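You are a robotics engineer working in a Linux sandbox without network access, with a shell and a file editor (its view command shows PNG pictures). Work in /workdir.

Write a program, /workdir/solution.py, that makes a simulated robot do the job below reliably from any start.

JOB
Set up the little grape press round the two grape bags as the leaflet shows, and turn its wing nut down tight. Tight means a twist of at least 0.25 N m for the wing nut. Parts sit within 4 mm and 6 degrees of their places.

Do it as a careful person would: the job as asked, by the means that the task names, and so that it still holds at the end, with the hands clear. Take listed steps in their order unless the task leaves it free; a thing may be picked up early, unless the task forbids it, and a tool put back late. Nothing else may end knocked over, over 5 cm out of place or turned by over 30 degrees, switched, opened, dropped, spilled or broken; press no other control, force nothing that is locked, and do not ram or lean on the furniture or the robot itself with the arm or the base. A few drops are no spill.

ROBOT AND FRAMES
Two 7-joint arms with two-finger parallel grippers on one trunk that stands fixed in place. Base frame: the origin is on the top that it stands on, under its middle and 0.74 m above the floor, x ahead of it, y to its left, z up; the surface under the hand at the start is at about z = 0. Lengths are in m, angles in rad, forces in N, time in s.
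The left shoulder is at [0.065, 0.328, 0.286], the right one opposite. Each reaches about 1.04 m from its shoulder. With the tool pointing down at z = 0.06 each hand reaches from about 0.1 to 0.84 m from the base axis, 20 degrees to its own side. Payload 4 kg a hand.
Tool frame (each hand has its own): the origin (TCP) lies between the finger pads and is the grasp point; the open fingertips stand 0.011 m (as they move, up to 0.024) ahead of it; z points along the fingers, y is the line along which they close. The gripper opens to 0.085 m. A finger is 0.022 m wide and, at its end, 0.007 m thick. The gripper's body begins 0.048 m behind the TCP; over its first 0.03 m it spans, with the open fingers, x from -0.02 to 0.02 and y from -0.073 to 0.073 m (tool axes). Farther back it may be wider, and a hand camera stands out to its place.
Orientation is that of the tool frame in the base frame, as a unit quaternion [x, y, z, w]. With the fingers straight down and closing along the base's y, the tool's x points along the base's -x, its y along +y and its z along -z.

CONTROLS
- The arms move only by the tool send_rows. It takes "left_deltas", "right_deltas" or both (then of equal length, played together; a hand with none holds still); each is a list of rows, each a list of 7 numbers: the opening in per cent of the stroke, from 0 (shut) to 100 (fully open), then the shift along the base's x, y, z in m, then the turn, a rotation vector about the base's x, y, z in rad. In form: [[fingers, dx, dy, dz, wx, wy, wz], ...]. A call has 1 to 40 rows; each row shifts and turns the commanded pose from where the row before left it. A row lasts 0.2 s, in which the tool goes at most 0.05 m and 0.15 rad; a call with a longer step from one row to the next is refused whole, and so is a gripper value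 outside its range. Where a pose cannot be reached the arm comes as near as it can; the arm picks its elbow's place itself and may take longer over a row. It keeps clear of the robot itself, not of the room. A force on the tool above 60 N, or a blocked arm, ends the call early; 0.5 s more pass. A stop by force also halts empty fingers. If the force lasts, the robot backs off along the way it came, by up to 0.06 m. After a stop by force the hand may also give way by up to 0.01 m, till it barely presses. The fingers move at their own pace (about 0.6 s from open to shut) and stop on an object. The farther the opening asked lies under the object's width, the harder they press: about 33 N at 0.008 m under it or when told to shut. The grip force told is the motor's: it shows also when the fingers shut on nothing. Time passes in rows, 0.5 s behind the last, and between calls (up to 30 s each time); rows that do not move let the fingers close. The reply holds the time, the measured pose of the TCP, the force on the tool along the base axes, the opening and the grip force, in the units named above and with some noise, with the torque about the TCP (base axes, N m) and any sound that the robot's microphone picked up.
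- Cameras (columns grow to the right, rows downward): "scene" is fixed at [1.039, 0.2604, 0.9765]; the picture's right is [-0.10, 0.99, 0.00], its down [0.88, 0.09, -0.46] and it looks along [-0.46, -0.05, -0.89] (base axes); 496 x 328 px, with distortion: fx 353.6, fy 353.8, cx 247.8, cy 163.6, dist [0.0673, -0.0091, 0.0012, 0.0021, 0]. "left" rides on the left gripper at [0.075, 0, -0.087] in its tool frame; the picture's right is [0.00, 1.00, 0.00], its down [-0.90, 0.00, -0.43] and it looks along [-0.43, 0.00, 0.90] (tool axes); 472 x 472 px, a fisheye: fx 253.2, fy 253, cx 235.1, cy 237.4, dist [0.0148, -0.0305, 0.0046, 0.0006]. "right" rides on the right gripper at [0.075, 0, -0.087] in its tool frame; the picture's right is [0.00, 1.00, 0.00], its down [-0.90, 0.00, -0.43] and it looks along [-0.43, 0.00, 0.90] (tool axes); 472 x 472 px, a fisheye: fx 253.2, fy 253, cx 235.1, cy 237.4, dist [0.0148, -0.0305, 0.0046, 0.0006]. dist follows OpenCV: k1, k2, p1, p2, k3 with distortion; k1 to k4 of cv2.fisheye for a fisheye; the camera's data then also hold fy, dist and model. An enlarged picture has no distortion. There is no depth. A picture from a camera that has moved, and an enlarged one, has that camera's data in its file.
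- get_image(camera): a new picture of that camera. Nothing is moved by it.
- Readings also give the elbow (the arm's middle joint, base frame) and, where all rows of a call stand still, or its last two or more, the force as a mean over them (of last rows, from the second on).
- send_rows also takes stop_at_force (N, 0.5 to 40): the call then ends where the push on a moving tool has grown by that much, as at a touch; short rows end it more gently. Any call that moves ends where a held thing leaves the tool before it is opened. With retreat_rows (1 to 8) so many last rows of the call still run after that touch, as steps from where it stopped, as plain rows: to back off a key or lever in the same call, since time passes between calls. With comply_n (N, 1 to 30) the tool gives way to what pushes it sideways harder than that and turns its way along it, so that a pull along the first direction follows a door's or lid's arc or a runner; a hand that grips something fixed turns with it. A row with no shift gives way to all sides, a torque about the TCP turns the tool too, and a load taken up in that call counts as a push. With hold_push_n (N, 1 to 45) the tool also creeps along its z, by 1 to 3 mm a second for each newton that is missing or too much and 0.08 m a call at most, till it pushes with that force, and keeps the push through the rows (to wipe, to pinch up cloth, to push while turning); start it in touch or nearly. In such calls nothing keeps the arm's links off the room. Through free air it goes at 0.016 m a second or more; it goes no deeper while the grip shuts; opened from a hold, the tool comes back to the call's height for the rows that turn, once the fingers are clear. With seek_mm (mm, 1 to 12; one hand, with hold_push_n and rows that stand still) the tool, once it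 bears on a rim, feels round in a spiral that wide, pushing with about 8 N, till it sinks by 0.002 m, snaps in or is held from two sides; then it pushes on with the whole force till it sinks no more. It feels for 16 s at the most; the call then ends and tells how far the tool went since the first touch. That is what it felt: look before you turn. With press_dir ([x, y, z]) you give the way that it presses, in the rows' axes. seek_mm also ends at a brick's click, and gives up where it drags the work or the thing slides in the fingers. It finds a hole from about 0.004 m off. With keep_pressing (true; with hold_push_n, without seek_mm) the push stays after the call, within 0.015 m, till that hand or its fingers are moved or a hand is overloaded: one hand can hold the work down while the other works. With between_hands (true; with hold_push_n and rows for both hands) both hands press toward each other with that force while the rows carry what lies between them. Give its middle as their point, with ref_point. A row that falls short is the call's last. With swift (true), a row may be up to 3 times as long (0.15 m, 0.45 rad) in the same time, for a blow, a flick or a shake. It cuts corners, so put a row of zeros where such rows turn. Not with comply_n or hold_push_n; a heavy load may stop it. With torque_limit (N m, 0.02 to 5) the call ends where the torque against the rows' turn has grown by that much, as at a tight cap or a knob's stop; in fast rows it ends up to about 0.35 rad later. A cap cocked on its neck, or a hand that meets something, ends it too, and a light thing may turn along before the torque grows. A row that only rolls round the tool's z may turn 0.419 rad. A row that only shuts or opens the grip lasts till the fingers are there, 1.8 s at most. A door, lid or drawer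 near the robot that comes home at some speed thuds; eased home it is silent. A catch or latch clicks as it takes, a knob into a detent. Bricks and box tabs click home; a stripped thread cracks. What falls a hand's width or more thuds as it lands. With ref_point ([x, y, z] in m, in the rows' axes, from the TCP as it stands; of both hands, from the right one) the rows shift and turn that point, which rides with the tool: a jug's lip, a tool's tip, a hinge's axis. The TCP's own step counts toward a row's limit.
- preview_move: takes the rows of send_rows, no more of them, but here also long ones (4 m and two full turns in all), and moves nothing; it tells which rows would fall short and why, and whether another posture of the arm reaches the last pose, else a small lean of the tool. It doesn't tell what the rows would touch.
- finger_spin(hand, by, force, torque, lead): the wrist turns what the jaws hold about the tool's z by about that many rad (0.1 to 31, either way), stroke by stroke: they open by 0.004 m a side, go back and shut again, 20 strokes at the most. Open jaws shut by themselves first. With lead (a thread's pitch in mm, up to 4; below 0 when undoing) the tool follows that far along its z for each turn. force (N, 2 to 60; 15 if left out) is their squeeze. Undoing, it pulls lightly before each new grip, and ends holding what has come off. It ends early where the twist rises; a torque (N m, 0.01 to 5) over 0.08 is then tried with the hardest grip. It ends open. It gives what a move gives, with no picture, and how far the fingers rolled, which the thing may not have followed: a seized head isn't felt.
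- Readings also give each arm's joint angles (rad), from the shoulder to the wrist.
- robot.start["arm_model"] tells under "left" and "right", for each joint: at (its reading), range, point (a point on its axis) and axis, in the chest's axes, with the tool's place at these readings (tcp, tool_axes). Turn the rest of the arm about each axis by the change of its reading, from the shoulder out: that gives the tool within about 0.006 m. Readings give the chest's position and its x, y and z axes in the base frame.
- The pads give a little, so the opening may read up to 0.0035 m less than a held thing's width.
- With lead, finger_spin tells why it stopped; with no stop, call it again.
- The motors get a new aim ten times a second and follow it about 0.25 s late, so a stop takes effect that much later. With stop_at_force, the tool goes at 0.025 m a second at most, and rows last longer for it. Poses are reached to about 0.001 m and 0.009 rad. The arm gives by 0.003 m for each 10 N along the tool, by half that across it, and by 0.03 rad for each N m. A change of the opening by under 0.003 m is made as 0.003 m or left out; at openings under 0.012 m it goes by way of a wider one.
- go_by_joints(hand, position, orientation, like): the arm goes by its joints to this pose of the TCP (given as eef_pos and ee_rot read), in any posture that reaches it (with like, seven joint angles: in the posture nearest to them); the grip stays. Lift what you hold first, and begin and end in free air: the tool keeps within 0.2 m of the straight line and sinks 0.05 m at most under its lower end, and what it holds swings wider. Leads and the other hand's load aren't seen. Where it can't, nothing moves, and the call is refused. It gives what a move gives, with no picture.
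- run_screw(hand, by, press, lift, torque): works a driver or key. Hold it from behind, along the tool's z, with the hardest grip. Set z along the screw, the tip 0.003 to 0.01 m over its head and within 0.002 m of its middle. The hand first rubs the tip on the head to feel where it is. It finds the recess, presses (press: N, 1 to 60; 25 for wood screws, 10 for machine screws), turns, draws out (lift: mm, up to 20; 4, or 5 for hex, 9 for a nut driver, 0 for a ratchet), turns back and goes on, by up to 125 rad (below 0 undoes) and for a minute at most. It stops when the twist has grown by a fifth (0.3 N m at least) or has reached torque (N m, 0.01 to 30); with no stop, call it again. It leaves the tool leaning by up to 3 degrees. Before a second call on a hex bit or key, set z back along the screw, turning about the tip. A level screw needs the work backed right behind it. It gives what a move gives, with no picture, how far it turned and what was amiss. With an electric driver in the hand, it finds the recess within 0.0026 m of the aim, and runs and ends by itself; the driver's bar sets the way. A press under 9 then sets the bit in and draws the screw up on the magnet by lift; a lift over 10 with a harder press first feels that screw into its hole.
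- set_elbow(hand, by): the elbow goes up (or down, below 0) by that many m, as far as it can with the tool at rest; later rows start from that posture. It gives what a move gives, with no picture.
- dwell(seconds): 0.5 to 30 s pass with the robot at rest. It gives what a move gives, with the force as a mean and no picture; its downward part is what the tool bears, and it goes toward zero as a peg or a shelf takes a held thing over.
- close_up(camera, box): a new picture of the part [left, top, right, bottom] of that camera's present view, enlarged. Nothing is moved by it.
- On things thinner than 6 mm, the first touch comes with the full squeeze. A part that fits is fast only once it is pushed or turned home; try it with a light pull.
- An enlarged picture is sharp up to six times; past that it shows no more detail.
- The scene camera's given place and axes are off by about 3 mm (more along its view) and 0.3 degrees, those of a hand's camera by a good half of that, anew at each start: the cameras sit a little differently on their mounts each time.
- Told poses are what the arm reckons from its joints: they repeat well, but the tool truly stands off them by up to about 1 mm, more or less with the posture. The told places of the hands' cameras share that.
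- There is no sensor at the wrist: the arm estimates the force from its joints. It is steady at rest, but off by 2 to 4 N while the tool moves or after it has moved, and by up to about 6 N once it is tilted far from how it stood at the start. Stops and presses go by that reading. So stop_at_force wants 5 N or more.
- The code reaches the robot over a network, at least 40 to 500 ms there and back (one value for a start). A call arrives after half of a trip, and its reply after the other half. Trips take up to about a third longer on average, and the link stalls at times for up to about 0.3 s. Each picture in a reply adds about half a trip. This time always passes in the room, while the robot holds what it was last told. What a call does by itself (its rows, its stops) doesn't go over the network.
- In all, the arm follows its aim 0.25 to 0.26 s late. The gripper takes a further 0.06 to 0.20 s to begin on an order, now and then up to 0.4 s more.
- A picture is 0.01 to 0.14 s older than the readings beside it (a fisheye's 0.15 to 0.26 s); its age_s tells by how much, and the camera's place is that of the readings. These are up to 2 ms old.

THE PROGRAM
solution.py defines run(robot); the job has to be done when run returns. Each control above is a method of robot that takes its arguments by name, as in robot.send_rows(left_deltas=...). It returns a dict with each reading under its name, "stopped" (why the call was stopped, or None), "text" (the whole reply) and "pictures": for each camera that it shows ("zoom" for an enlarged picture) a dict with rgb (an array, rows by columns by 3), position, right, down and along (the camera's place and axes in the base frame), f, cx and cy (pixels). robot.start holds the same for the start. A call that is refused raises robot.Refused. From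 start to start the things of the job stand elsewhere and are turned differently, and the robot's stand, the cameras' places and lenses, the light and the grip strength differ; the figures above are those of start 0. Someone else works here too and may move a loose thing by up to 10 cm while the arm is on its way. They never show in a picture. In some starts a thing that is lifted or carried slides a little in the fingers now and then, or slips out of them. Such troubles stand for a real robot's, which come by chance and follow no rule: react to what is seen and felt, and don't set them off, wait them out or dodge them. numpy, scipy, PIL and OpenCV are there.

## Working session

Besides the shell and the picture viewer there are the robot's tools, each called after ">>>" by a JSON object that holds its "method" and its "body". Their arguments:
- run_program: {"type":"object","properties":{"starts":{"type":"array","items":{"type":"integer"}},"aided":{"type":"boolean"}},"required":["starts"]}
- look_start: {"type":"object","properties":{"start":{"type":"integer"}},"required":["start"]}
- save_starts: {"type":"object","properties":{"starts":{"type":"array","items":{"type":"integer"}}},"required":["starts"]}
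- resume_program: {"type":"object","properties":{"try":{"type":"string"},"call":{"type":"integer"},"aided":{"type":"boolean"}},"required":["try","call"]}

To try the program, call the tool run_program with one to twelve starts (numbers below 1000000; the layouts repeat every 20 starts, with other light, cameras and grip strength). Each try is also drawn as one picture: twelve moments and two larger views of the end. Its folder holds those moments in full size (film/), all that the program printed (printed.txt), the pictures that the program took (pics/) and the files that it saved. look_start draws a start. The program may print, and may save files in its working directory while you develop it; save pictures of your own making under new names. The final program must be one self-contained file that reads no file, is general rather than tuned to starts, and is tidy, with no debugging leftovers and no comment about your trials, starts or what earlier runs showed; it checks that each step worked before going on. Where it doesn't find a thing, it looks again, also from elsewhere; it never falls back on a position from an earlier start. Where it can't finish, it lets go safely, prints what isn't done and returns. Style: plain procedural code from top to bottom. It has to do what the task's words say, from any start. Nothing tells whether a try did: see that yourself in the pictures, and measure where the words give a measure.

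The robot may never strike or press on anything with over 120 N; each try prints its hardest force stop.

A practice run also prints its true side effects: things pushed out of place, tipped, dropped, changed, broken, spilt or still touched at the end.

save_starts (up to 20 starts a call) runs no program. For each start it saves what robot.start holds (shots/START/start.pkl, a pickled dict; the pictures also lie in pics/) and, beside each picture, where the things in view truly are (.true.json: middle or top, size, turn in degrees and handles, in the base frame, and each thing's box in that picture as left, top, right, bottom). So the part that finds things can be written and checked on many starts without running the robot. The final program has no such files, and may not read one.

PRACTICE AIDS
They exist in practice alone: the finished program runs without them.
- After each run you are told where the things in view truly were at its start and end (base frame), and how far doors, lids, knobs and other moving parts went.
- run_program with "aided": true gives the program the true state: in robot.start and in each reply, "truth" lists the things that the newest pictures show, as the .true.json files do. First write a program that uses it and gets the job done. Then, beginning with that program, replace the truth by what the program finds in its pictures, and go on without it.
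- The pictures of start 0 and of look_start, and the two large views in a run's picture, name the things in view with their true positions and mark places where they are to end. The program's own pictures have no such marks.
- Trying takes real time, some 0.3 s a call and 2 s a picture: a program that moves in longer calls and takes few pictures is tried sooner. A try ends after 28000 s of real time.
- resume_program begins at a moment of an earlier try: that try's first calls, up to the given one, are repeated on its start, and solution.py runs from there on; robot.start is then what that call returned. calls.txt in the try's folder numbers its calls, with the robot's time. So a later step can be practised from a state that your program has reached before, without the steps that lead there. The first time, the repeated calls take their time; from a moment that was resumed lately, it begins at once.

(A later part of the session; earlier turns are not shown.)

View /workdir/runs/036_start160/film.png

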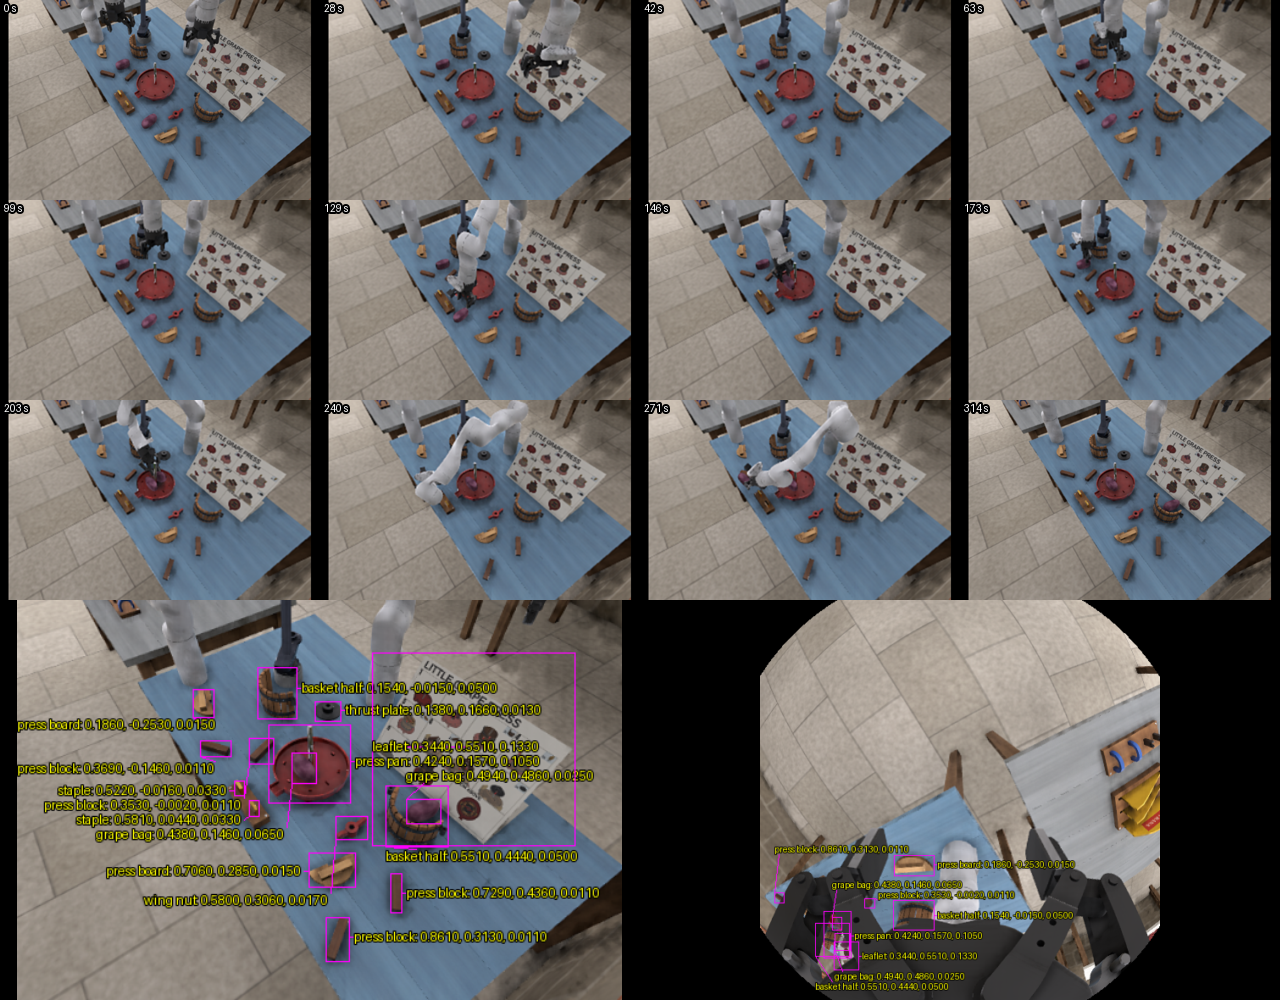

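View /workdir/runs/036_start163/film.png

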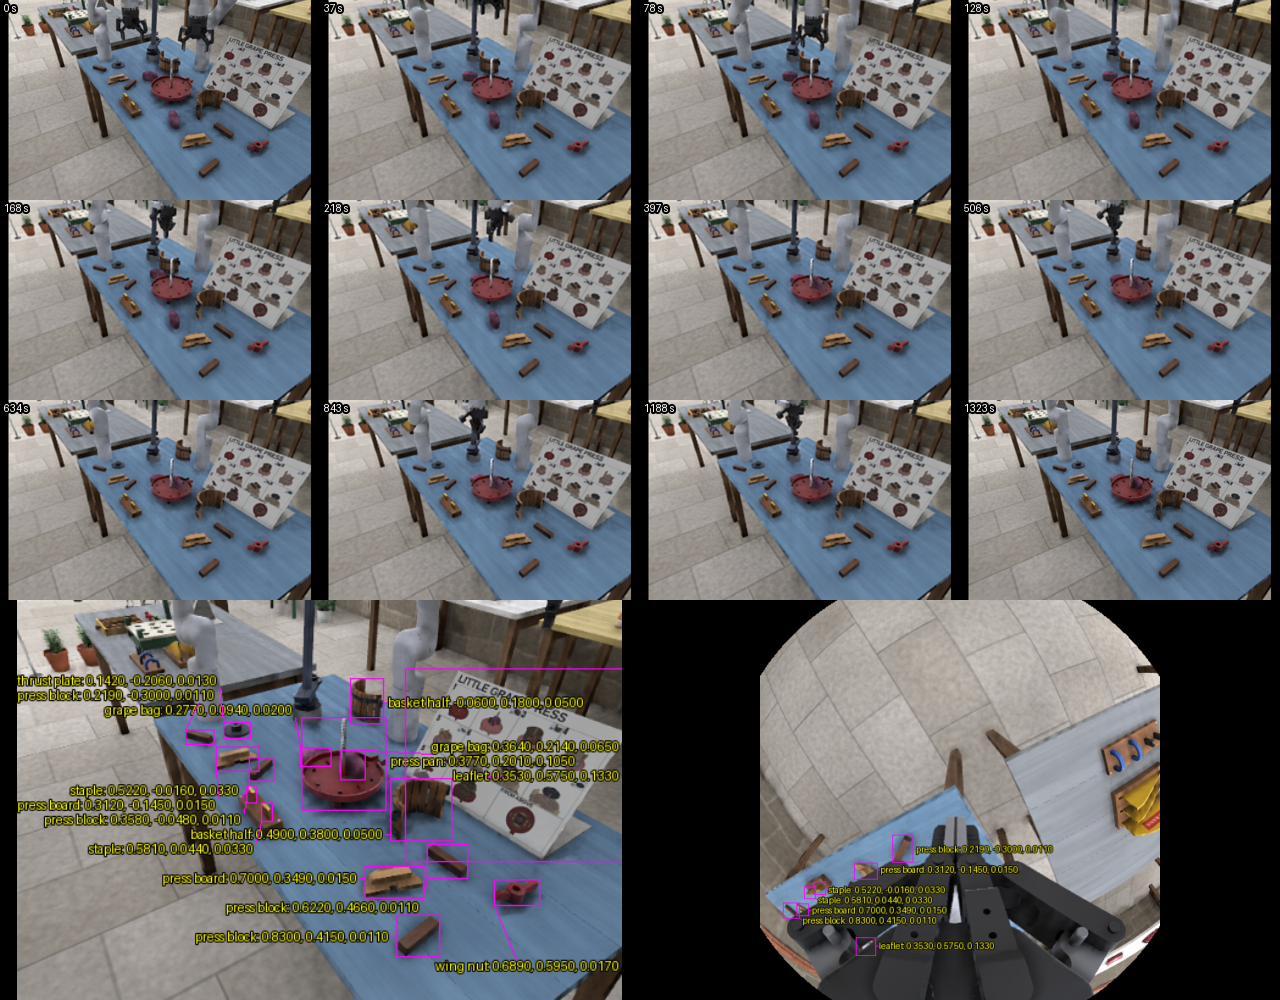

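View /workdir/runs/036_start165/film.png

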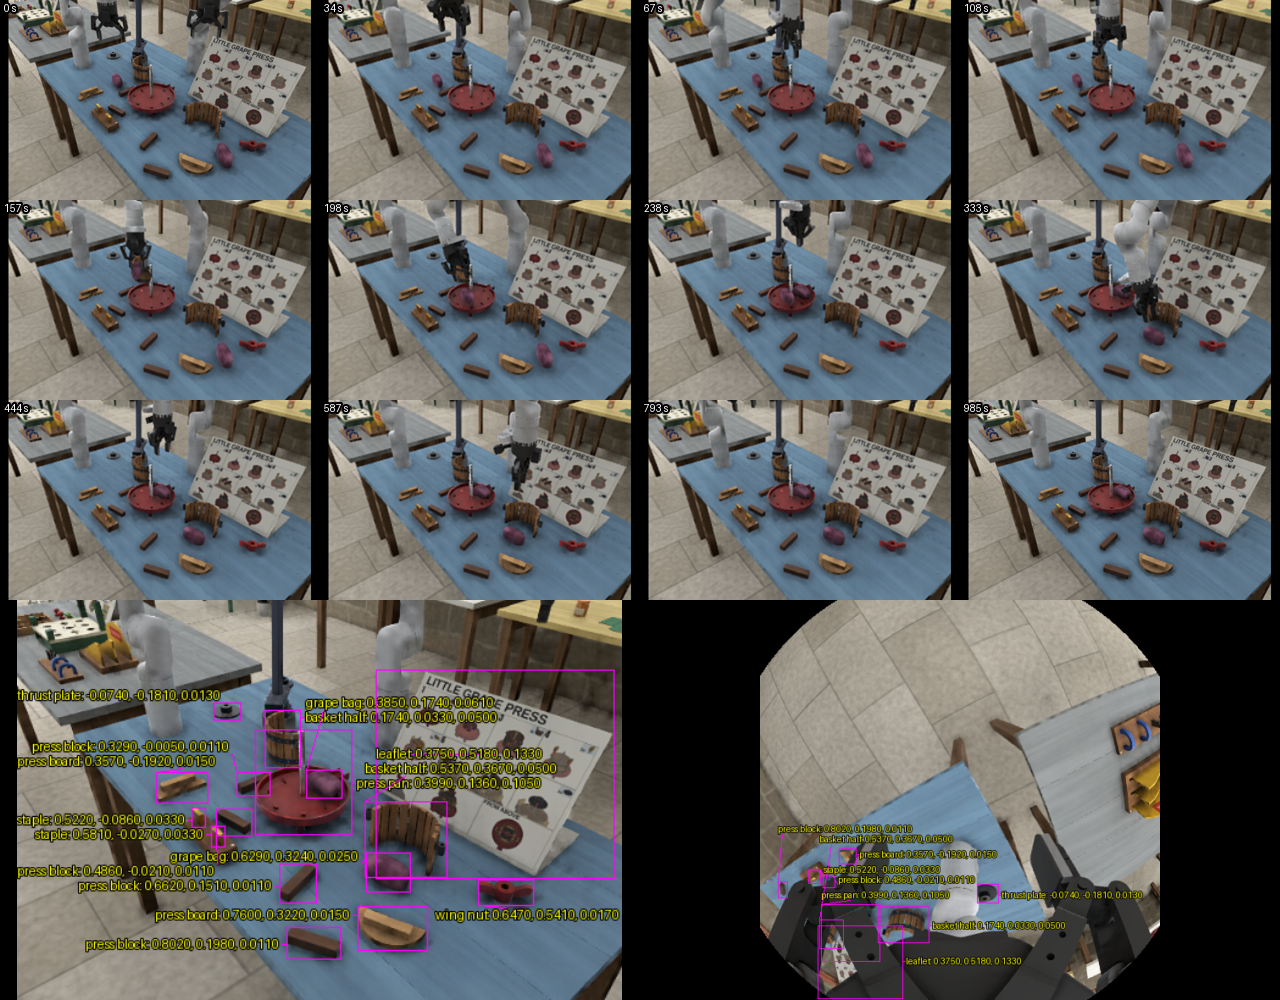

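View /workdir/runs/036_start168/film.png

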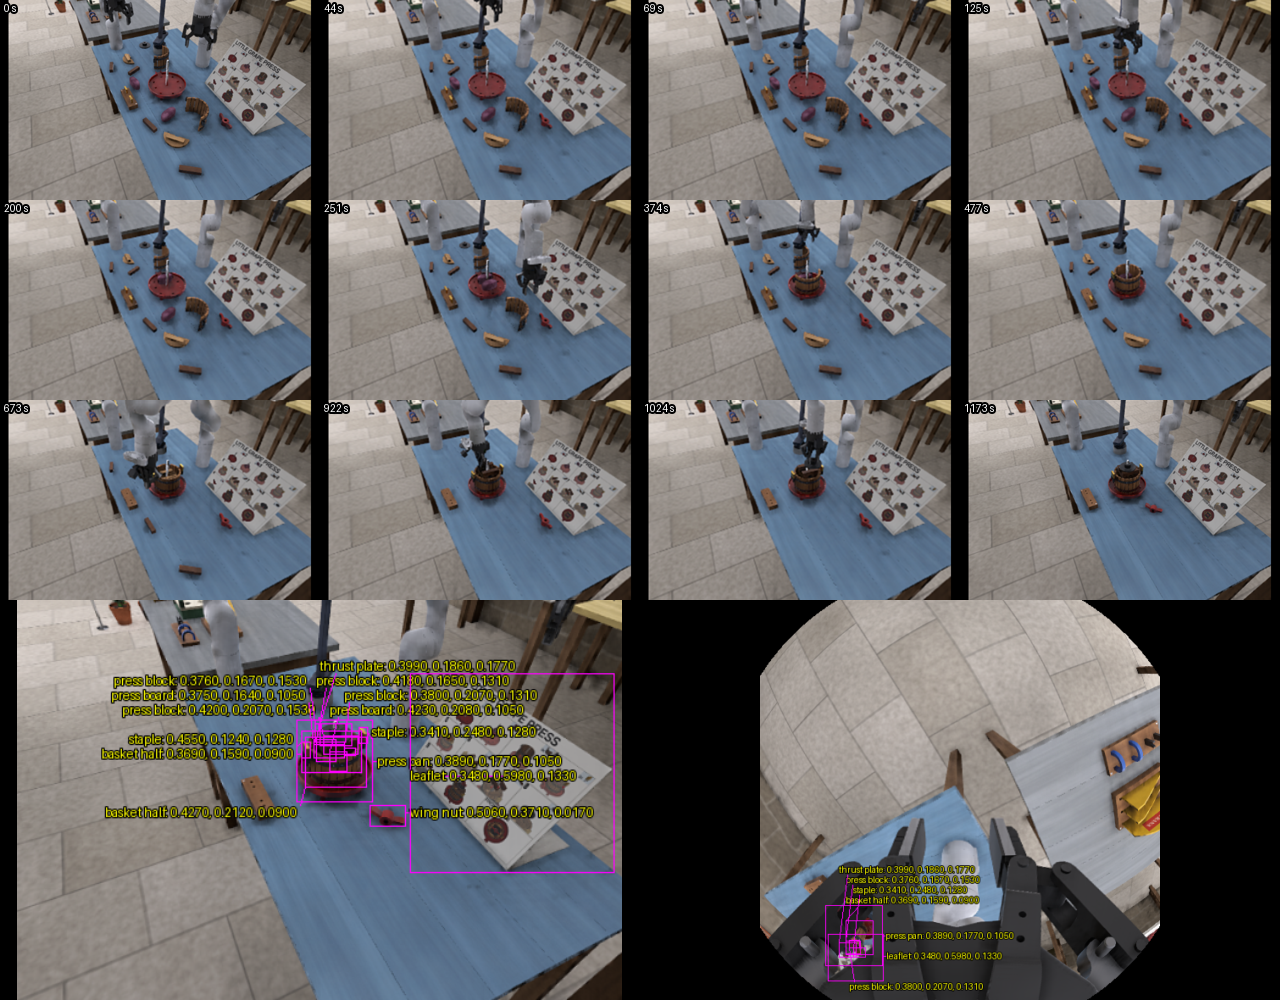

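```bash
cd /workdir && cat src/e_reach.py src/g_move.py
```

```text
# ---------------------------------------------------------------- reach and room

SHOULDERS = {"left": np.array([0.06, 0.33, 0.2858]), "right": np.array([0.06, -0.33, 0.2858])}
UPPER_ARM, FOREARM, HAND_LENGTH = 0.4207, 0.3144, 0.3095
DOWN = np.diag([1.0, -1.0, -1.0])
MARGINS = ((0.008, 0.0), (0.005, 0.4), (0.003, 1.2), (0.0015, 3.0))


def turns(angles, axis):
    return Rotation.from_rotvec(np.outer(angles, axis)).as_matrix()


def stances_of(hand, poses):
    """Tool poses as stances: the wrist's bearing, reach and height from the shoulder, two leans and a roll.

    The leans turn with the roll, so a load stays upright on the way from one stance to another."""
    poses = np.reshape(poses, (-1, 4, 4))
    wrist = poses[:, :3, 3] - HAND_LENGTH * poses[:, :3, 2] - SHOULDERS[hand]
    bearing = np.arctan2(wrist[:, 1], wrist[:, 0])
    R = turns(-bearing, UP) @ poses[:, :3, :3] @ DOWN
    lean = unit(np.cross(R[:, 2], UP)) * np.arccos(np.clip(R[:, 2, 2:], -1, 1))
    R = R @ Rotation.from_rotvec(-lean).as_matrix()
    return np.c_[bearing, np.hypot(wrist[:, 0], wrist[:, 1]), wrist[:, 2], lean[:, :2],
                 np.arctan2(R[:, 1, 0], R[:, 0, 0])]


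def hand_turns(stances):
    lean = Rotation.from_rotvec(np.c_[stances[:, 3:5], np.zeros(len(stances))]).as_matrix()
    return turns(stances[:, 5], UP) @ lean @ DOWN


def poses_of(hand, stances):
    stances = np.atleast_2d(stances)
    bearing, reach, height = stances[:, :3].T
    poses = np.tile(np.eye(4), (len(stances), 1, 1))
    poses[:, :3, :3] = turns(bearing, UP) @ hand_turns(stances)
    poses[:, :3, 3] = (SHOULDERS[hand] + np.c_[reach * np.cos(bearing), reach * np.sin(bearing), height]
                       + HAND_LENGTH * poses[:, :3, 2])
    return poses


def joints_of(stances):
    """Joint angles with the elbow up, each counted as a right-handed turn of the upright arm."""
    bearing, reach, height = stances[:, :3].T
    cosine = (reach ** 2 + height ** 2 - UPPER_ARM ** 2 - FOREARM ** 2) / (2 * UPPER_ARM * FOREARM)
    elbow = np.arccos(np.clip(cosine, -1, 1))
    shoulder = np.arctan2(reach, height) - np.arctan2(FOREARM * np.sin(elbow), UPPER_ARM + FOREARM * np.cos(elbow))
    M = turns(-shoulder - elbow, (0, 1, 0)) @ hand_turns(stances) * (-1, -1, 1)
    way = np.where(M[:, 0, 2] < 0, -1, 1)
    return np.c_[bearing, shoulder, 0 * bearing, elbow, np.arctan2(way * M[:, 1, 2], way * M[:, 0, 2]),
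                 way * np.arccos(np.clip(M[:, 2, 2], -1, 1)), np.arctan2(way * M[:, 2, 1], -way * M[:, 2, 0])]


def strain(stances):
    """How near the arm comes to its limits: 0 when at ease, 1 at the limit, more out of reach."""
    stances = np.atleast_2d(stances)
    bearing, _, _, elbow, twist, bend, roll = joints_of(stances).T
    roll = np.maximum(np.abs(roll), np.abs(stances[:, 5]))
    return np.clip([(np.abs(bearing) - 2.0) / 0.7, (0.7 - elbow) / 0.45, (elbow - 2.25) / 0.22,
                    (np.abs(twist) - 0.6) / 1.1, (np.abs(bend) - 1.8) / 0.18, (roll - 2.2) / 0.6], 0, None).max(0)


def raised(stances, heights):
    """The stances at those heights at least, drawn in where the arm could not reach them."""
    stances = np.atleast_2d(stances)
    options = np.repeat(stances[:, None], 60, 1)
    options[..., 2] = np.maximum(stances[:, 2], heights)[:, None]
    options[..., 1] -= 0.005 * np.arange(60)
    easy = strain(options.reshape(-1, 6)).reshape(-1, 60) <= np.maximum(1.0, strain(stances))[:, None]
    return options[np.arange(len(stances)), easy.argmax(1)]


def above(hand, T, by):
    stance = stances_of(hand, T)
    return poses_of(hand, raised(stance, stance[:, 2] + by))[0]


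def arm_points(hand, stances):
    """For each stance, points on the underside of the upper arm and the forearm, outside of the shoulder's post."""
    bearing, shoulder = joints_of(stances)[:, :2].T
    elbow = UPPER_ARM * np.c_[np.sin(shoulder), np.cos(shoulder)]
    upper, lower_arm = np.linspace(0.4 * elbow, elbow, 18, axis=1), np.linspace(elbow, stances[:, 1:3], 22, axis=1)
    underside = np.maximum(np.concatenate([upper, lower_arm], 1) - (0, 0.05), (0.1, -1))
    points = np.concatenate([np.insert(underside, 1, y, 2) for y in (-0.045, 0, 0.045)], 1)
    return points @ turns(bearing, UP).transpose(0, 2, 1) + SHOULDERS[hand]


def from_posts(points):
    return np.linalg.norm(points[..., None, :2] - POSTS, axis=-1).min(-1)


def relief(things, centre, size, cell):
    """A map of the heights of things and of the robot's stand, out to size from the centre."""
    low, count = np.asarray(centre)[:2] - size, int(2 * size / cell)
    heights = np.zeros((count, count), np.float32)
    for shape, T in [(SHAPES[t["kind"]], t["pose"]) for t in things] + [(SHAPES["robot"], np.eye(4))]:
        points = apply(T, shape["points"])
        cells = np.rint((points[:, :2] - low) / cell).astype(int)
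        inside = ((cells >= 0) & (cells < count)).all(1)
        np.maximum.at(heights, tuple(cells[inside].T), points[inside, 2])
        for piece in (p for p in shape["pieces"] if p["solid"]):
            cells = (apply(T, piece["corners"])[:, :2] - low) / cell
            a, b = (np.clip(np.ceil(c), 0, count).astype(int) for c in (cells.min(0), cells.max(0)))
            grid = low + cell * np.moveaxis(np.mgrid[a[0]:b[0], a[1]:b[1]], 0, 2)
            normals = piece["normals"] @ T[:3, :3].T
            slope = np.where(np.abs(normals[:, 2]) < 1e-6, 1e-6, normals[:, 2])
            level = (piece["offsets"] + normals @ T[:3, 3] - grid @ normals[:, :2].T) / slope
            top, bottom = level[..., slope > 0].min(2), level[..., slope < 0].max(2)
            patch = heights[a[0]:b[0], a[1]:b[1]]
            np.maximum(patch, np.where(top >= bottom, top, 0), out=patch)
    return {"low": low, "cell": cell, 0: heights}


def heights_under(ground, points, margin):
    """The heights under the points of the relief, which is widened by the margin."""
    if margin not in ground:
        radius = margin / ground["cell"]
        x, y = np.mgrid[-int(radius):int(radius) + 1, -int(radius):int(radius) + 1]
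        ground[margin] = cv2.dilate(ground[0], (np.hypot(x, y) <= radius).astype(np.uint8))
    cells = np.clip(np.rint((points[..., :2] - ground["low"]) / ground["cell"]).astype(int), 0, len(ground[0]) - 1)
    return ground[margin][cells[..., 0], cells[..., 1]]


def headroom(ground, points, margin):
    return (points[..., 2] - heights_under(ground, points, margin)).min(-1)


def tightness(ground, points):
    """A cost for the room that the points have beside things; endless where they have none."""
    cost = np.inf
    for margin, price in MARGINS[::-1]:
        if headroom(ground, points, margin) < 0.002:
            break
        cost = price
    return cost


def whole_relief(things):
    return relief(things, (0.3, 0.1), 1.0, 0.004)


def riding(poses, points):
    return points @ poses[:, :3, :3].transpose(0, 2, 1) + poses[:, None, :3, 3]


def over_the_relief(hand, way, heights, body, ground):
    """The stances of a way, lifted on ramps till the body and the arm clear everything; None if they cannot."""
    tcp = poses_of(hand, way)[:, :3, 3]
    along = np.r_[0, np.cumsum(np.linalg.norm(np.diff(np.c_[tcp[:, :2], 0.05 * way[:, 5]], axis=0), axis=1))]
    for _ in range(8):
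        heights = (heights - 2.5 * np.abs(along[:, None] - along)).max(1)
        stances = raised(way, heights)
        points = np.concatenate([riding(poses_of(hand, stances), body), arm_points(hand, stances)], 1)
        lack = np.maximum(0.02 - headroom(ground, points, 0.016), 0)
        if lack.max() < 0.005:
            return stances if strain(stances).max() <= max(1.15, *strain(way[[0, -1]])) else None
        heights = stances[:, 2] + lack
        if heights.max() > 0.55:
            break
    return None


def carrying_risk(poses, load, ground, table):
    """A cost for a way: its length, weighted by how far and onto what the load would fall."""
    points = riding(poses, load)
    risk = (1 + 12 * points[..., 2].min(1) + 5 * (heights_under(ground, points, 0.016) > 0).any(1)
            + 40 * (~on_table(table, points)).mean(1))
    return risk[1:] @ np.linalg.norm(np.diff(points.mean(1), axis=0), axis=1)


def way_through(*stances):
    """Stances about a centimetre apart, on straight legs through the given ones."""
    legs = []
    for a, b in zip(stances, stances[1:]):
        length = np.abs(b - a) @ ((a[1] + b[1]) / 2 + 0.05, 1, 0, 0.3, 0.3, 0.1)
        legs.append(np.linspace(a, b, int(length / 0.01) + 3))
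    return np.concatenate(legs)


def straight_up(stance, height):
    return raised(np.tile(stance, (8, 1)), np.linspace(stance[2], height, 8))


def find_route(hand, start, goal, fingers, load, ground, table):
    """A way from pose to pose in three legs: up, across and down. A load is carried low and over bare table.

    The way across is straight or bowed; where a post stands in it, the hand swings round close to its shoulder."""
    a, b = stances_of(hand, [start, goal])
    straight, radius = way_through(a, b), (a[1] + b[1]) / 2 + 0.05
    chord = (b - a)[:2] * (radius, 1)
    sideways = np.r_[chord[1] / radius, -chord[0], 0, 0, 0, 0] / (np.linalg.norm(chord) + 0.1)
    bow = np.outer(np.sin(np.linspace(0, np.pi, len(straight))), sideways)
    bowed = [straight + size * bow for size in (0, 0.06, -0.06, 0.12, -0.12, 0.18, -0.18, 0.25, -0.25)]
    rolls = sorted((0, 1.57, -1.57), key=lambda roll: abs(roll - a[5]) + abs(roll - b[5]))
    tucked = [way_through(a, *(np.array([s[0], reach, s[2], 0, 0, roll]) for s in (a, b)), b)
              for reach in (0.45, 0.3, 0.2, 0.17) for roll in rolls]
    for ways, floor in itertools.product((bowed, tucked), np.arange(min(a[2], b[2]), 0.5, 0.06)):
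        routes = []
        for way in map(np.copy, ways):
            if len(load):
                way[1:-1, 2] = min(a[2], b[2])
            way = over_the_relief(hand, way, np.maximum(way[:, 2], floor), np.r_[fingers, load], ground)
            if way is not None:
                legs = (straight_up(a, way[0, 2]), way, straight_up(b, way[-1, 2])[::-1])
                routes.append([poses_of(hand, leg) for leg in legs])
                if not len(load):
                    return routes[0]
        if routes:
            return min(routes, key=lambda route: carrying_risk(route[1], load, ground, table))
    return None


# ---------------------------------------------------------------- moving the arms

JOINT_SIGNS = {"left": np.array([-1, 1, 1, 1, 1, 1, 1]), "right": np.array([1, 1, -1, 1, -1, 1, -1])}
PARKED = {"left": np.array([1.3, 0.32, 0.42, 0, 0, 0]), "right": np.array([-1.3, 0.32, 0.42, 0, 0, 0])}
STRETCHED = np.array([0, 0.45, 0.42, 0, -1.3, 0])


def tool(world, hand):
    reading = world["reading"]
    return pose(reading[hand + "_eef_pos"], Rotation.from_quat(reading[hand + "_ee_rot"]).as_matrix())


def jaw_width(world, hand):
    return world["reading"][hand + "_gripper_width"]


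def joints(world, hand):
    return world["reading"][hand + "_joint angles"] * JOINT_SIGNS[hand]


def holds(world, hand):
    return world["opening"][hand] == 0 and jaw_width(world, hand) > 0.004


def play(world, hand, steps, **options):
    """Plays steps of six numbers at the hand's present opening. Returns why they were stopped, or None."""
    rows = [[100 * world["opening"][hand] / STROKE, *map(float, step)] for step in steps]
    for first in range(0, len(rows), 40):
        world["reading"] = world["robot"].send_rows(**{hand + "_deltas": rows[first:first + 40]}, **options)
        if world["reading"]["stopped"]:
            return world["reading"]["stopped"]
    return None


def set_jaws(world, hand, width):
    world["opening"][hand] = float(np.clip(width, 0, STROKE))
    play(world, hand, np.zeros((3, 6)))


def steps_between(A, B):
    return np.c_[B[:, :3, 3] - A[:, :3, 3], rotvec(B[:, :3, :3] @ A[:, :3, :3].transpose(0, 2, 1))]


def steps_along(poses, stride, eased=True):
    """Steps through the poses, none longer than the stride."""
    poses = np.array(poses)
    steps = steps_between(poses[:-1], poses[1:])
    lengths = np.maximum(np.linalg.norm(steps[:, :3], axis=1), np.linalg.norm(steps[:, 3:], axis=1) / 3)
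    marks = np.r_[0, np.cumsum(lengths + 1e-9)]
    if marks[-1] < 1e-5:
        return np.zeros((0, 6))
    share = np.linspace(0, 1, int((1.5 if eased else 1) * marks[-1] / stride) + 2)
    at = np.minimum(marks[-1] * (share * share * (3 - 2 * share) if eased else share), marks[-1])
    path = np.tile(np.eye(4), (len(at), 1, 1))
    path[:, :3, :3] = Slerp(marks, Rotation.from_matrix(poses[:, :3, :3]))(at).as_matrix()
    path[:, :3, 3] = np.c_[tuple(np.interp(at, marks, poses[:, k, 3]) for k in range(3))]
    return steps_between(path[:-1], path[1:])


def glide(world, hand, *goals, stride=0.012):
    """Straight moves through free air."""
    poses = [tool(world, hand), *goals]
    return play(world, hand, np.concatenate([steps_along(leg, stride) for leg in zip(poses, poses[1:])]
                                            + [np.zeros((1, 6))]))


def feel(world, hand, goals, force):
    """A slow move through the goals that ends at a touch."""
    return play(world, hand, steps_along([tool(world, hand), *goals], 0.004, False), stop_at_force=force)


def go_by_joints(world, hand, stance):
    T = poses_of(hand, stance)[0]
    world["reading"] = world["robot"].go_by_joints(
        hand=hand, position=T[:3, 3].tolist(), orientation=Rotation.from_matrix(T[:3, :3]).as_quat().tolist(),
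        like=(joints_of(stance[None])[0] * JOINT_SIGNS[hand]).tolist())


def keep_posture(world, hand, goal):
    """Brings an elbow that has wandered sideways back up; high over the table, the arm goes on by its joints."""
    stances = stances_of(hand, [tool(world, hand), goal])
    wanted = joints_of(stances)[0]
    if stances[:, 2].min() > 0.38 and not world["load"] and np.abs(joints(world, hand) - wanted).max() > 0.6:
        succeeds(world, 1, go_by_joints, hand, stances[1])
    elif world["reading"][hand + "_elbow"][2] < SHOULDERS[hand][2] + UPPER_ARM * np.cos(wanted[1]) - 0.015:
        world["reading"] = world["robot"].set_elbow(hand=hand, by=0.3)
    note("posture", joints(world, hand) - wanted)


def standing(world):
    """The things that are not in a hand."""
    return [thing for thing in world["things"] if thing is not world["load"]]


def travel(world, hand, goal):
    """Takes the tool over everything to the goal, once the other hand is out of the way."""
    other = HANDS[hand == "left"]
    if world["busy"] == other:
        park(world, other)
    world["busy"] = hand
    fingers, load = skin(gripper(max(jaw_width(world, hand), world["opening"][hand])))[::3], np.zeros((0, 3))
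    if world["load"]:
        load = apply(world["load"]["held"], skin(SHAPES[world["load"]["kind"]])[::3])
    route = find_route(hand, tool(world, hand), goal, fingers, load, whole_relief(standing(world)),
                       table_top(world["bare"]))
    expect(route is None and "no free way for the %s hand" % hand)
    stride = 0.03 if world["load"] else 0.048
    expect(play(world, hand, np.concatenate([steps_along(leg, stride) for leg in route] + [np.zeros((1, 6))])))
    note("joints", hand, np.array(world["reading"][hand + "_joint angles"]) * JOINT_SIGNS[hand] - joints_of(stances_of(hand, goal))[0])
    keep_posture(world, hand, goal)
    short, angle = gap(tool(world, hand), goal)
    if short > 0.01 or angle > 0.06:
        glide(world, hand, above(hand, tool(world, hand), 0.04))
        raise RuntimeError("the %s hand fell short of its goal" % hand)


def park(world, hand):
    """Takes the hand up and out to the side. A wrist that has flipped over is stretched out to turn it back."""
    travel(world, hand, poses_of(hand, PARKED[hand])[0])
    for stance in (STRETCHED, PARKED[hand]) if joints(world, hand)[5] < 0 else ():
        travel(world, hand, poses_of(hand, stance)[0])


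def unfold(world):
    """Lifts both hands and brings the arms into the elbow-up posture, out at the sides."""
    for hand in HANDS:
        glide(world, hand, above(hand, tool(world, hand), 0.41 - tool(world, hand)[2, 3]), stride=0.04)
    for hand in HANDS:
        go_by_joints(world, hand, PARKED[hand])
    world["busy"] = None
```

```bash
cd /workdir && cat src/f_plan.py src/x_dev.py
```

```text
# ---------------------------------------------------------------- where the parts go, and how to hold them

STEPS = (("bag", [flat(0, y, FLOOR) for y in (0.03, -0.03)]),
         ("half", [flat(0, 0, FLOOR, yaw) for yaw in (0, np.pi)]),
         ("staple", [flat(x, 0, FLOOR + EYE[2] - PIN_LENGTH) for x in (EYE[0], -EYE[0])]),
         ("board", [flat(0, 0, FLOOR + 0.05, yaw) for yaw in (0, np.pi)]),
         ("block", [flat(x, 0, FLOOR + 0.08, np.pi / 2) for x in (0.029, -0.029)]),
         ("block", [flat(0, y, FLOOR + 0.102) for y in (0.029, -0.029)]),
         ("plate", [flat(0, 0, FLOOR + 0.124)]),
         ("nut", [flat(0, 0, THREAD_START)]))
LIKE_TURNS = {"bag": 2, "half": 1, "staple": 2, "board": 1, "block": 2, "plate": 18, "nut": 18, "holder": 2}
# the turns by which a part that has fallen may have come to lie
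TOPPLED = {"staple": [(0, np.pi / 2, 0), (np.pi / 2, 0, 0)], "bag": [(np.pi / 2, 0, 0)],
           "half": [(np.pi / 2, 0, 0), (-np.pi / 2, 0, 0)]}
RELEASE = 0.006


def expect(trouble):
    if trouble:
        raise RuntimeError(trouble)


def succeeds(world, tries, action, *arguments):
    """Tries an action so many times. Returns whether it went well."""
    for _ in range(tries):
        try:
            action(world, *arguments)
            return True
        except (RuntimeError, ValueError, LookupError, cv2.error, world["robot"].Refused) as trouble:
            print("Trouble:", trouble)
            note("TROUBLE", str(trouble)[:200], "" if isinstance(trouble, RuntimeError) else "CRASH " + __import__("traceback").format_exc(), world["busy"] and tool(world, world["busy"])[:3, 3])
    return False


def the_pan(world):
    pans = [thing for thing in world["things"] if thing["kind"] == "pan"]
    expect(not pans and "the pan is not found")
    return pans[0]


def free_places(world, step):
    taken = [thing["seat"] for thing in world["things"] if thing.get("step") == step]
    return [(seat, place) for seat, place in enumerate(STEPS[step][1]) if seat not in taken]


def open_steps(world):
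    return [step for step in range(len(STEPS)) if free_places(world, step)]


def middle_of(thing):
    return apply(thing["pose"], SHAPES[thing["kind"]]["middle"])


def distance(thing, other):
    return np.linalg.norm(middle_of(thing) - middle_of(other))


def pinches(kind, upright):
    """Where a part can be pinched: middle, bearing of the closing line, width and cost."""
    if kind == "half":
        slats = np.pi / 2 + 0.1537 * np.arange(-9, 10, 2)
        rim = [((0.0702 * np.cos(a), 0.0702 * np.sin(a), 0.092), a, 0.0105, 3 * abs(a - np.pi / 2)) for a in slats]
        ends = [((0.0691 * np.cos(a), 0.0691 * np.sin(a), z), a, 0.0082, 2)
                for a in slats[[0, -1]] for z in (0.038, 0.046)]
        return rim[2:-2] if upright else rim + ends
    if kind == "plate":
        return [((0, 0, 0.016), a, 0.036, 0) for a in np.radians(np.arange(0, 180, 15))]
    if kind == "staple":
        high = [((x, 0, 0.038), np.pi / 2, 0.034, 1000 * abs(x)) for x in (0.006, -0.006, 0.0075, -0.0075)]
        faces = [((0, y, 0.053), 0, 0.0098, 4) for y in (0.008, -0.008)]
        return [((0, 0, 0.047), np.pi / 2, 0.034, 0)] + ([] if upright else high + faces)
    y, z, width, offsets = {"bag": (0, 0.029, 0.0416, (0, 0.012, 0.019, 0.025)), "nut": (0, 0.016, 0.034, (0,)),
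                            "board": (0.029, 0.021, 0.02, (0, 0.012, 0.016, 0.02, 0.024)),
                            "block": (0, 0.011, 0.022, (0, 0.012, 0.018, 0.023, 0.028))}[kind]
    return [((x, y, z), np.pi / 2, width, (x / 0.025) ** 2) for x in {*offsets, *np.negative(offsets)}]


@functools.lru_cache(maxsize=None)
def grips_of(kind, upright):
    """Tool poses in the part's frame, with their widths and costs."""
    grips = []
    for (middle, bearing, width, cost), flip, tilt, depth in itertools.product(
            pinches(kind, upright), (0, np.pi), np.radians(np.arange(-150, 151, 6)), (0.01, 0.007, 0.004, 0.001)):
        R = turn((0, 0, bearing + flip + np.pi / 2)) @ turn((0, tilt, 0)) @ DOWN
        tcp = middle + (depth - linkage(width)[1]) * R[:, 2]
        grips.append((pose(tcp, R), width, cost + (0.01 - depth) ** 2 / 0.007 ** 2))
    return tuple(map(np.array, zip(*grips)))


def is_upright(thing):
    return bool(thing["pose"][2, 2] > 0.7)


def alike(kind, T):
    """All poses in which the part fills the same place."""
    return [T @ flat(0, 0, 0, 2 * np.pi * k / LIKE_TURNS[kind]) for k in range(LIKE_TURNS[kind])]


def effort(world, hand, poses, most_lean=1.05):
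    """A cost for tool poses: for strain, for lean, and for being like one at which the hand has failed."""
    stances = stances_of(hand, poses)
    lean, load = np.hypot(stances[:, 3], stances[:, 4]), strain(stances)
    failures = sum((np.linalg.norm(poses[:, :3, 3] - T[:3, 3], axis=1) < 0.05)
                   & (np.einsum("nij,ij->n", poses[:, :3, :3], T[:3, :3]) > 2.85) for T in world["failures"][hand])
    return np.where((load <= 1) & (lean <= most_lean), 3 * load ** 2 + 2 * lean ** 2 + 3 * failures, np.inf)


def fingers_at(T, held_width, width):
    """Points of the gripper opened to a width, its tips as far forward as they are on the held thing."""
    return apply(T, skin(gripper(width)) + (linkage(held_width)[1] - linkage(width)[1]) * UP)


def arm_has_room(hand, poses, ground, posts):
    """Whether the arm and the wrist clear everything, and the hand's body the robot's own posts."""
    body = skin(gripper(STROKE))
    arm = np.concatenate([riding(poses, body[body[:, 2] < -0.17]), arm_points(hand, stances_of(hand, poses))], 1)
    palm = riding(poses, body[body[:, 2] < -0.06])
    return min(headroom(ground, arm, 0.024).min(), headroom(posts, palm, 0.024).min()) > 0.015


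def plan_move(world, thing, targets, most_lean=1.05, skew=0.0):
    """The best hand, grip and target, out of (pose, cost) pairs, to carry a thing there; None if there is none.

    With a skew the hand takes the thing leaning across its closing line, and the thing rolls square in the grip."""
    grips, widths, costs = grips_of(thing["kind"], is_upright(thing))
    others = [t for t in world["things"] if t is not thing]
    takes = grips @ twisted(np.eye(4), np.array([0, 0, 0, skew, 0, 0]), 0.015 * UP)
    picks = thing["pose"] @ takes
    whole, posts = whole_relief(others), whole_relief([])
    with_it, without = (relief(some, thing["pose"][:3, 3], 0.3, 0.001) for some in (others + [thing], others))
    there = relief(others, targets[0][0][:3, 3], 0.3, 0.001)

    @functools.lru_cache(maxsize=None)
    def at_pick(i):
        shut = tightness(without, fingers_at(picks[i], widths[i], widths[i]))
        return min((max(shut, tightness(with_it, fingers_at(picks[i], widths[i], opening))), opening)
                   for opening in widths[i] + np.array([0.02, 0.012, 0.03, 0.007]))

    @functools.lru_cache(maxsize=None)
    def at_target(k, i):
        T = targets[k][0] @ grips[i]
        return tightness(there, np.concatenate([fingers_at(T, widths[i], widths[i] + more) for more in (0, RELEASE)]))

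    options, best = [], None
    for hand in HANDS:
        so_far = costs + effort(world, hand, picks) + 20 * abs(skew)
        some = np.flatnonzero(np.isfinite(so_far))
        for k, (target, price) in enumerate(targets if len(some) else ()):
            total = so_far[some] + price + effort(world, hand, target @ grips[some], most_lean)
            options += [(c, hand, k, i) for c, i in zip(total, some) if np.isfinite(c)]
    for cost, hand, k, i in sorted(options):
        limit = best["cost"] if best else np.inf
        if cost >= limit:
            break
        if cost + at_pick(i)[0] < limit and cost + at_pick(i)[0] + at_target(k, i) < limit and arm_has_room(
                hand, np.array([picks[i], targets[k][0] @ grips[i]]), whole, posts):
            best = {"cost": cost + at_pick(i)[0] + at_target(k, i), "hand": hand, "thing": thing, "take": takes[i],
                    "grip": grips[i], "width": widths[i], "opening": at_pick(i)[1], "choice": k}
    return best


def cheapest(plans):
    return min(filter(None, plans), key=lambda plan: plan["cost"], default=None)


def free_spots(world, thing):
    """Places on the table with room for a part and for the fingers round it, the handiest first."""
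    ground = whole_relief([t for t in world["things"] if t is not thing])
    grid = ground_grid(ground["low"], ground["cell"], ground[0].shape)
    bare = cv2.morphologyEx(on_table(world["bare"], grid).astype(np.uint8), cv2.MORPH_CLOSE, np.ones((5, 5)))
    room = cv2.distanceTransform(bare * (ground[0] == 0), cv2.DIST_L2, 5) * ground["cell"]
    room -= SHAPES[thing["kind"]]["radius"]
    awkward = np.min([np.abs(np.linalg.norm(grid[..., :2] - at[:2], axis=2) - 0.45) for at in SHOULDERS.values()], 0)
    awkward += 4 * np.maximum(0.28 - from_posts(grid), 0)
    far = np.linalg.norm(grid - the_pan(world)["pose"][:3, 3], axis=2)
    merit, spots = np.where(room > 0.01, np.minimum(room, 0.05) - awkward / 5 - far / 20, -np.inf), []
    while len(spots) < 4 and np.isfinite(merit.max()):
        spots.append(grid[np.unravel_index(merit.argmax(), merit.shape)])
        merit[np.linalg.norm(grid - spots[-1], axis=2) < 0.1] = -np.inf
    return spots


def toppled(kind):
    """The poses in which a part lies on the table when it is not upright, but for their place and bearing."""
    lying = [pose(R=turn(vec)) for vec in TOPPLED.get(kind, ())]
    return [shifted(T, -apply(T, SHAPES[kind]["corners"])[:, 2].min() * UP) for T in lying]


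def rests_at(kind, spot):
    """Poses in which a part is put down with its middle over a spot, turned every way; a staple has to lie."""
    rests = [T for rest in toppled(kind) for T in alike(kind, rest)] if kind == "staple" else [np.eye(4)]
    return [flat(*spot, yaw) @ shifted(rest, -apply(rest, SHAPES[kind]["middle"]) * (1, 1, 0))
            for rest in rests for yaw in np.radians(np.arange(0, 360, 30))]


def plan_stop(world, thing, stops):
    """The best move of a thing to one of the stops on the table, which are (pose, cost) pairs."""
    for skews in ((0,), (0.17, -0.17), (0.3, -0.3)) if stops else ():
        plan = cheapest(plan_move(world, thing, stops, skew=skew) for skew in skews)
        if plan:
            return dict(plan, stop=stops[plan["choice"]][0])
    return None


def plan_removal(world, things):
    """The move of the first of the things that can be taken to a free spot, well away from where it is."""
    for thing in things:
        spots = sorted(free_spots(world, thing), key=lambda spot: np.linalg.norm(spot - middle_of(thing)) < 0.15)
        for spot in spots[:2]:
            plan = plan_stop(world, thing, [(T, 0) for T in rests_at(thing["kind"], spot)])
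            if plan:
                return plan
    return None


def plan_transfer(world, loose, targets):
    """The next move that brings one of the loose parts of a kind to a target, at once or by way of the table."""
    kind = loose[0]["kind"]
    most_lean = 0.01 if kind == "nut" else 1.05
    ready = [thing for thing in loose if is_upright(thing) or kind == "staple"]
    plan = cheapest(plan_move(world, thing, targets, most_lean) for thing in ready)
    for thing in loose:
        rest = dict(world, things=[t for t in world["things"] if t is not thing])
        for spot in () if plan else free_spots(world, thing):
            onward = [(T, plan_move(rest, dict(thing, pose=T), targets, most_lean)) for T in rests_at(kind, spot)]
            plan = plan_stop(world, thing, [(T, move["cost"]) for T, move in onward if move])
            if plan:
                break
    return plan


def free_slots(world):
    """The poses in which a staple stands in the free holes of the holder."""
    holders, staples = ([t["pose"] for t in world["things"] if t["kind"] == kind] for kind in ("holder", "staple"))
    slots = [T @ flat(x, 0, 0.004, yaw) for T in holders for x in SLOTS for yaw in (np.pi / 2, -np.pi / 2)]
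    return [slot for slot in slots if all(gap(slot, T)[0] > 0.02 for T in staples)]


def plan_part(world, loose, targets):
    """The next move towards a target.

    Where there is none, a fallen staple is first stood up in its holder, or a neighbour is taken out of the way."""
    first, plan, slots = loose[0], plan_transfer(world, loose, targets), free_slots(world)
    if not plan and slots and first["kind"] == "staple" and not is_upright(first):
        plan = plan_transfer(world, [first], [(T, 0) for T in slots])
        if plan and "stop" not in plan:
            plan["stop"] = slots[plan["choice"]]
    near = [t for t in world["things"] if t["kind"] in dict(STEPS) and t["kind"] != "staple" and "step" not in t
            and 0 < distance(t, first) < 0.07 + SHAPES[first["kind"]]["radius"] + SHAPES[t["kind"]]["radius"] / 2]
    return plan or plan_removal(world, sorted(near, key=lambda t: distance(t, first)))


def plan_drag(world, thing):
    """Hand, tool pose and shift by which the shut fingertips draw a part out into the open; None if they cannot."""
    others = [t for t in world["things"] if t is not thing]
    ground, whole, posts = relief(others, middle_of(thing), 0.3, 0.001), whole_relief(others), whole_relief([])
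    body, table = apply(thing["pose"], skin(SHAPES[thing["kind"]])), table_top(world["bare"])
    top = body[body[:, 2] > body[:, 2].max() - 0.002].mean(0)

    def crowding(shift):
        way = body + np.linspace(0.15, 1, 8)[:, None, None] * shift
        return (~on_table(table, way)).mean() + sum((heights_under(ground, way, margin) > way[..., 2]).mean() / margin
                                                    for margin in (0.001, 0.008, 0.03))

    shift, options = min(np.c_[circle(0.06), np.zeros(24)], key=crowding), []
    for yaw, tilt in itertools.product(np.radians(np.arange(0, 360, 15)), (0, 0.3, -0.3, 0.55, -0.55)):
        T = pose(top, turn(yaw * UP) @ turn((0, tilt, 0)) @ DOWN) @ pose((-0.011 * np.sign(tilt), 0, -linkage(0)[1]))
        poses = np.array([shifted(T, share * shift) for share in (0, 0.5, 1)])
        room = tightness(ground, riding(poses, skin(gripper(0))).reshape(-1, 3))
        options += [(room + effort(world, hand, poses).max(), hand, poses) for hand in HANDS]
    for cost, hand, poses in sorted(options, key=lambda option: option[0]):
        if np.isfinite(cost) and arm_has_room(hand, poses, whole, posts):
            return hand, poses[0], shift
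    return None


import pickle, time, os, json
np.set_printoptions(precision=2, suppress=True, linewidth=200)
DEV = {"calls": 0}


def _word(w):
    try:
        if isinstance(w, (np.ndarray, float, tuple)):
            return np.round(w, 3).tolist()
    except Exception:
        pass
    return str(w).replace("np.float64", "")


def note(*words):
    with open("notes.txt", "a") as f:
        print("[%d]" % DEV["calls"], *map(_word, words), file=f)


class Counting:
    def __init__(self, robot):
        self._r = robot
    def __getattr__(self, name):
        value = getattr(self._r, name)
        if name in ("start", "Refused"):
            return DEV.get("start", value) if name == "start" else value
        def call(**kw):
            DEV["calls"] += 1
            reply = value(**kw)
            if "truth" in reply:
                DEV["truth"] = reply["truth"]
            if "sound" in reply["text"] or "heard" in reply["text"]:
                note("SOUND", [l for l in reply["text"].split("\n") if "sound" in l or "heard" in l])
            return reply
        return call


_look = look
def look(world, camera, points=None):
    view = _look(world, camera, points)
    keep = {k: v for k, v in view.items() if k not in ("blockers", "rgb")}
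    cv2.imwrite("view%04d.png" % DEV["calls"], view["rgb"][..., ::-1])
    pickle.dump({"view": keep, "things": [{k: v for k, v in t.items() if k != "view"} for t in world["things"]],
                 "load": [t is world["load"] for t in world["things"]], "truth": DEV.get("truth"),
                 "tool": tool(world, camera) if camera in HANDS else None, "width": jaw_width(world, camera) if camera in HANDS else None},
                open("view%04d.pkl" % DEV["calls"], "wb"))
    return view


_run = run
def run(robot):
    try:
        _run(Counting(robot))
    except Exception:
        import traceback
        note("CRASH", traceback.format_exc())
        print("CRASH", traceback.format_exc()[-300:])
```

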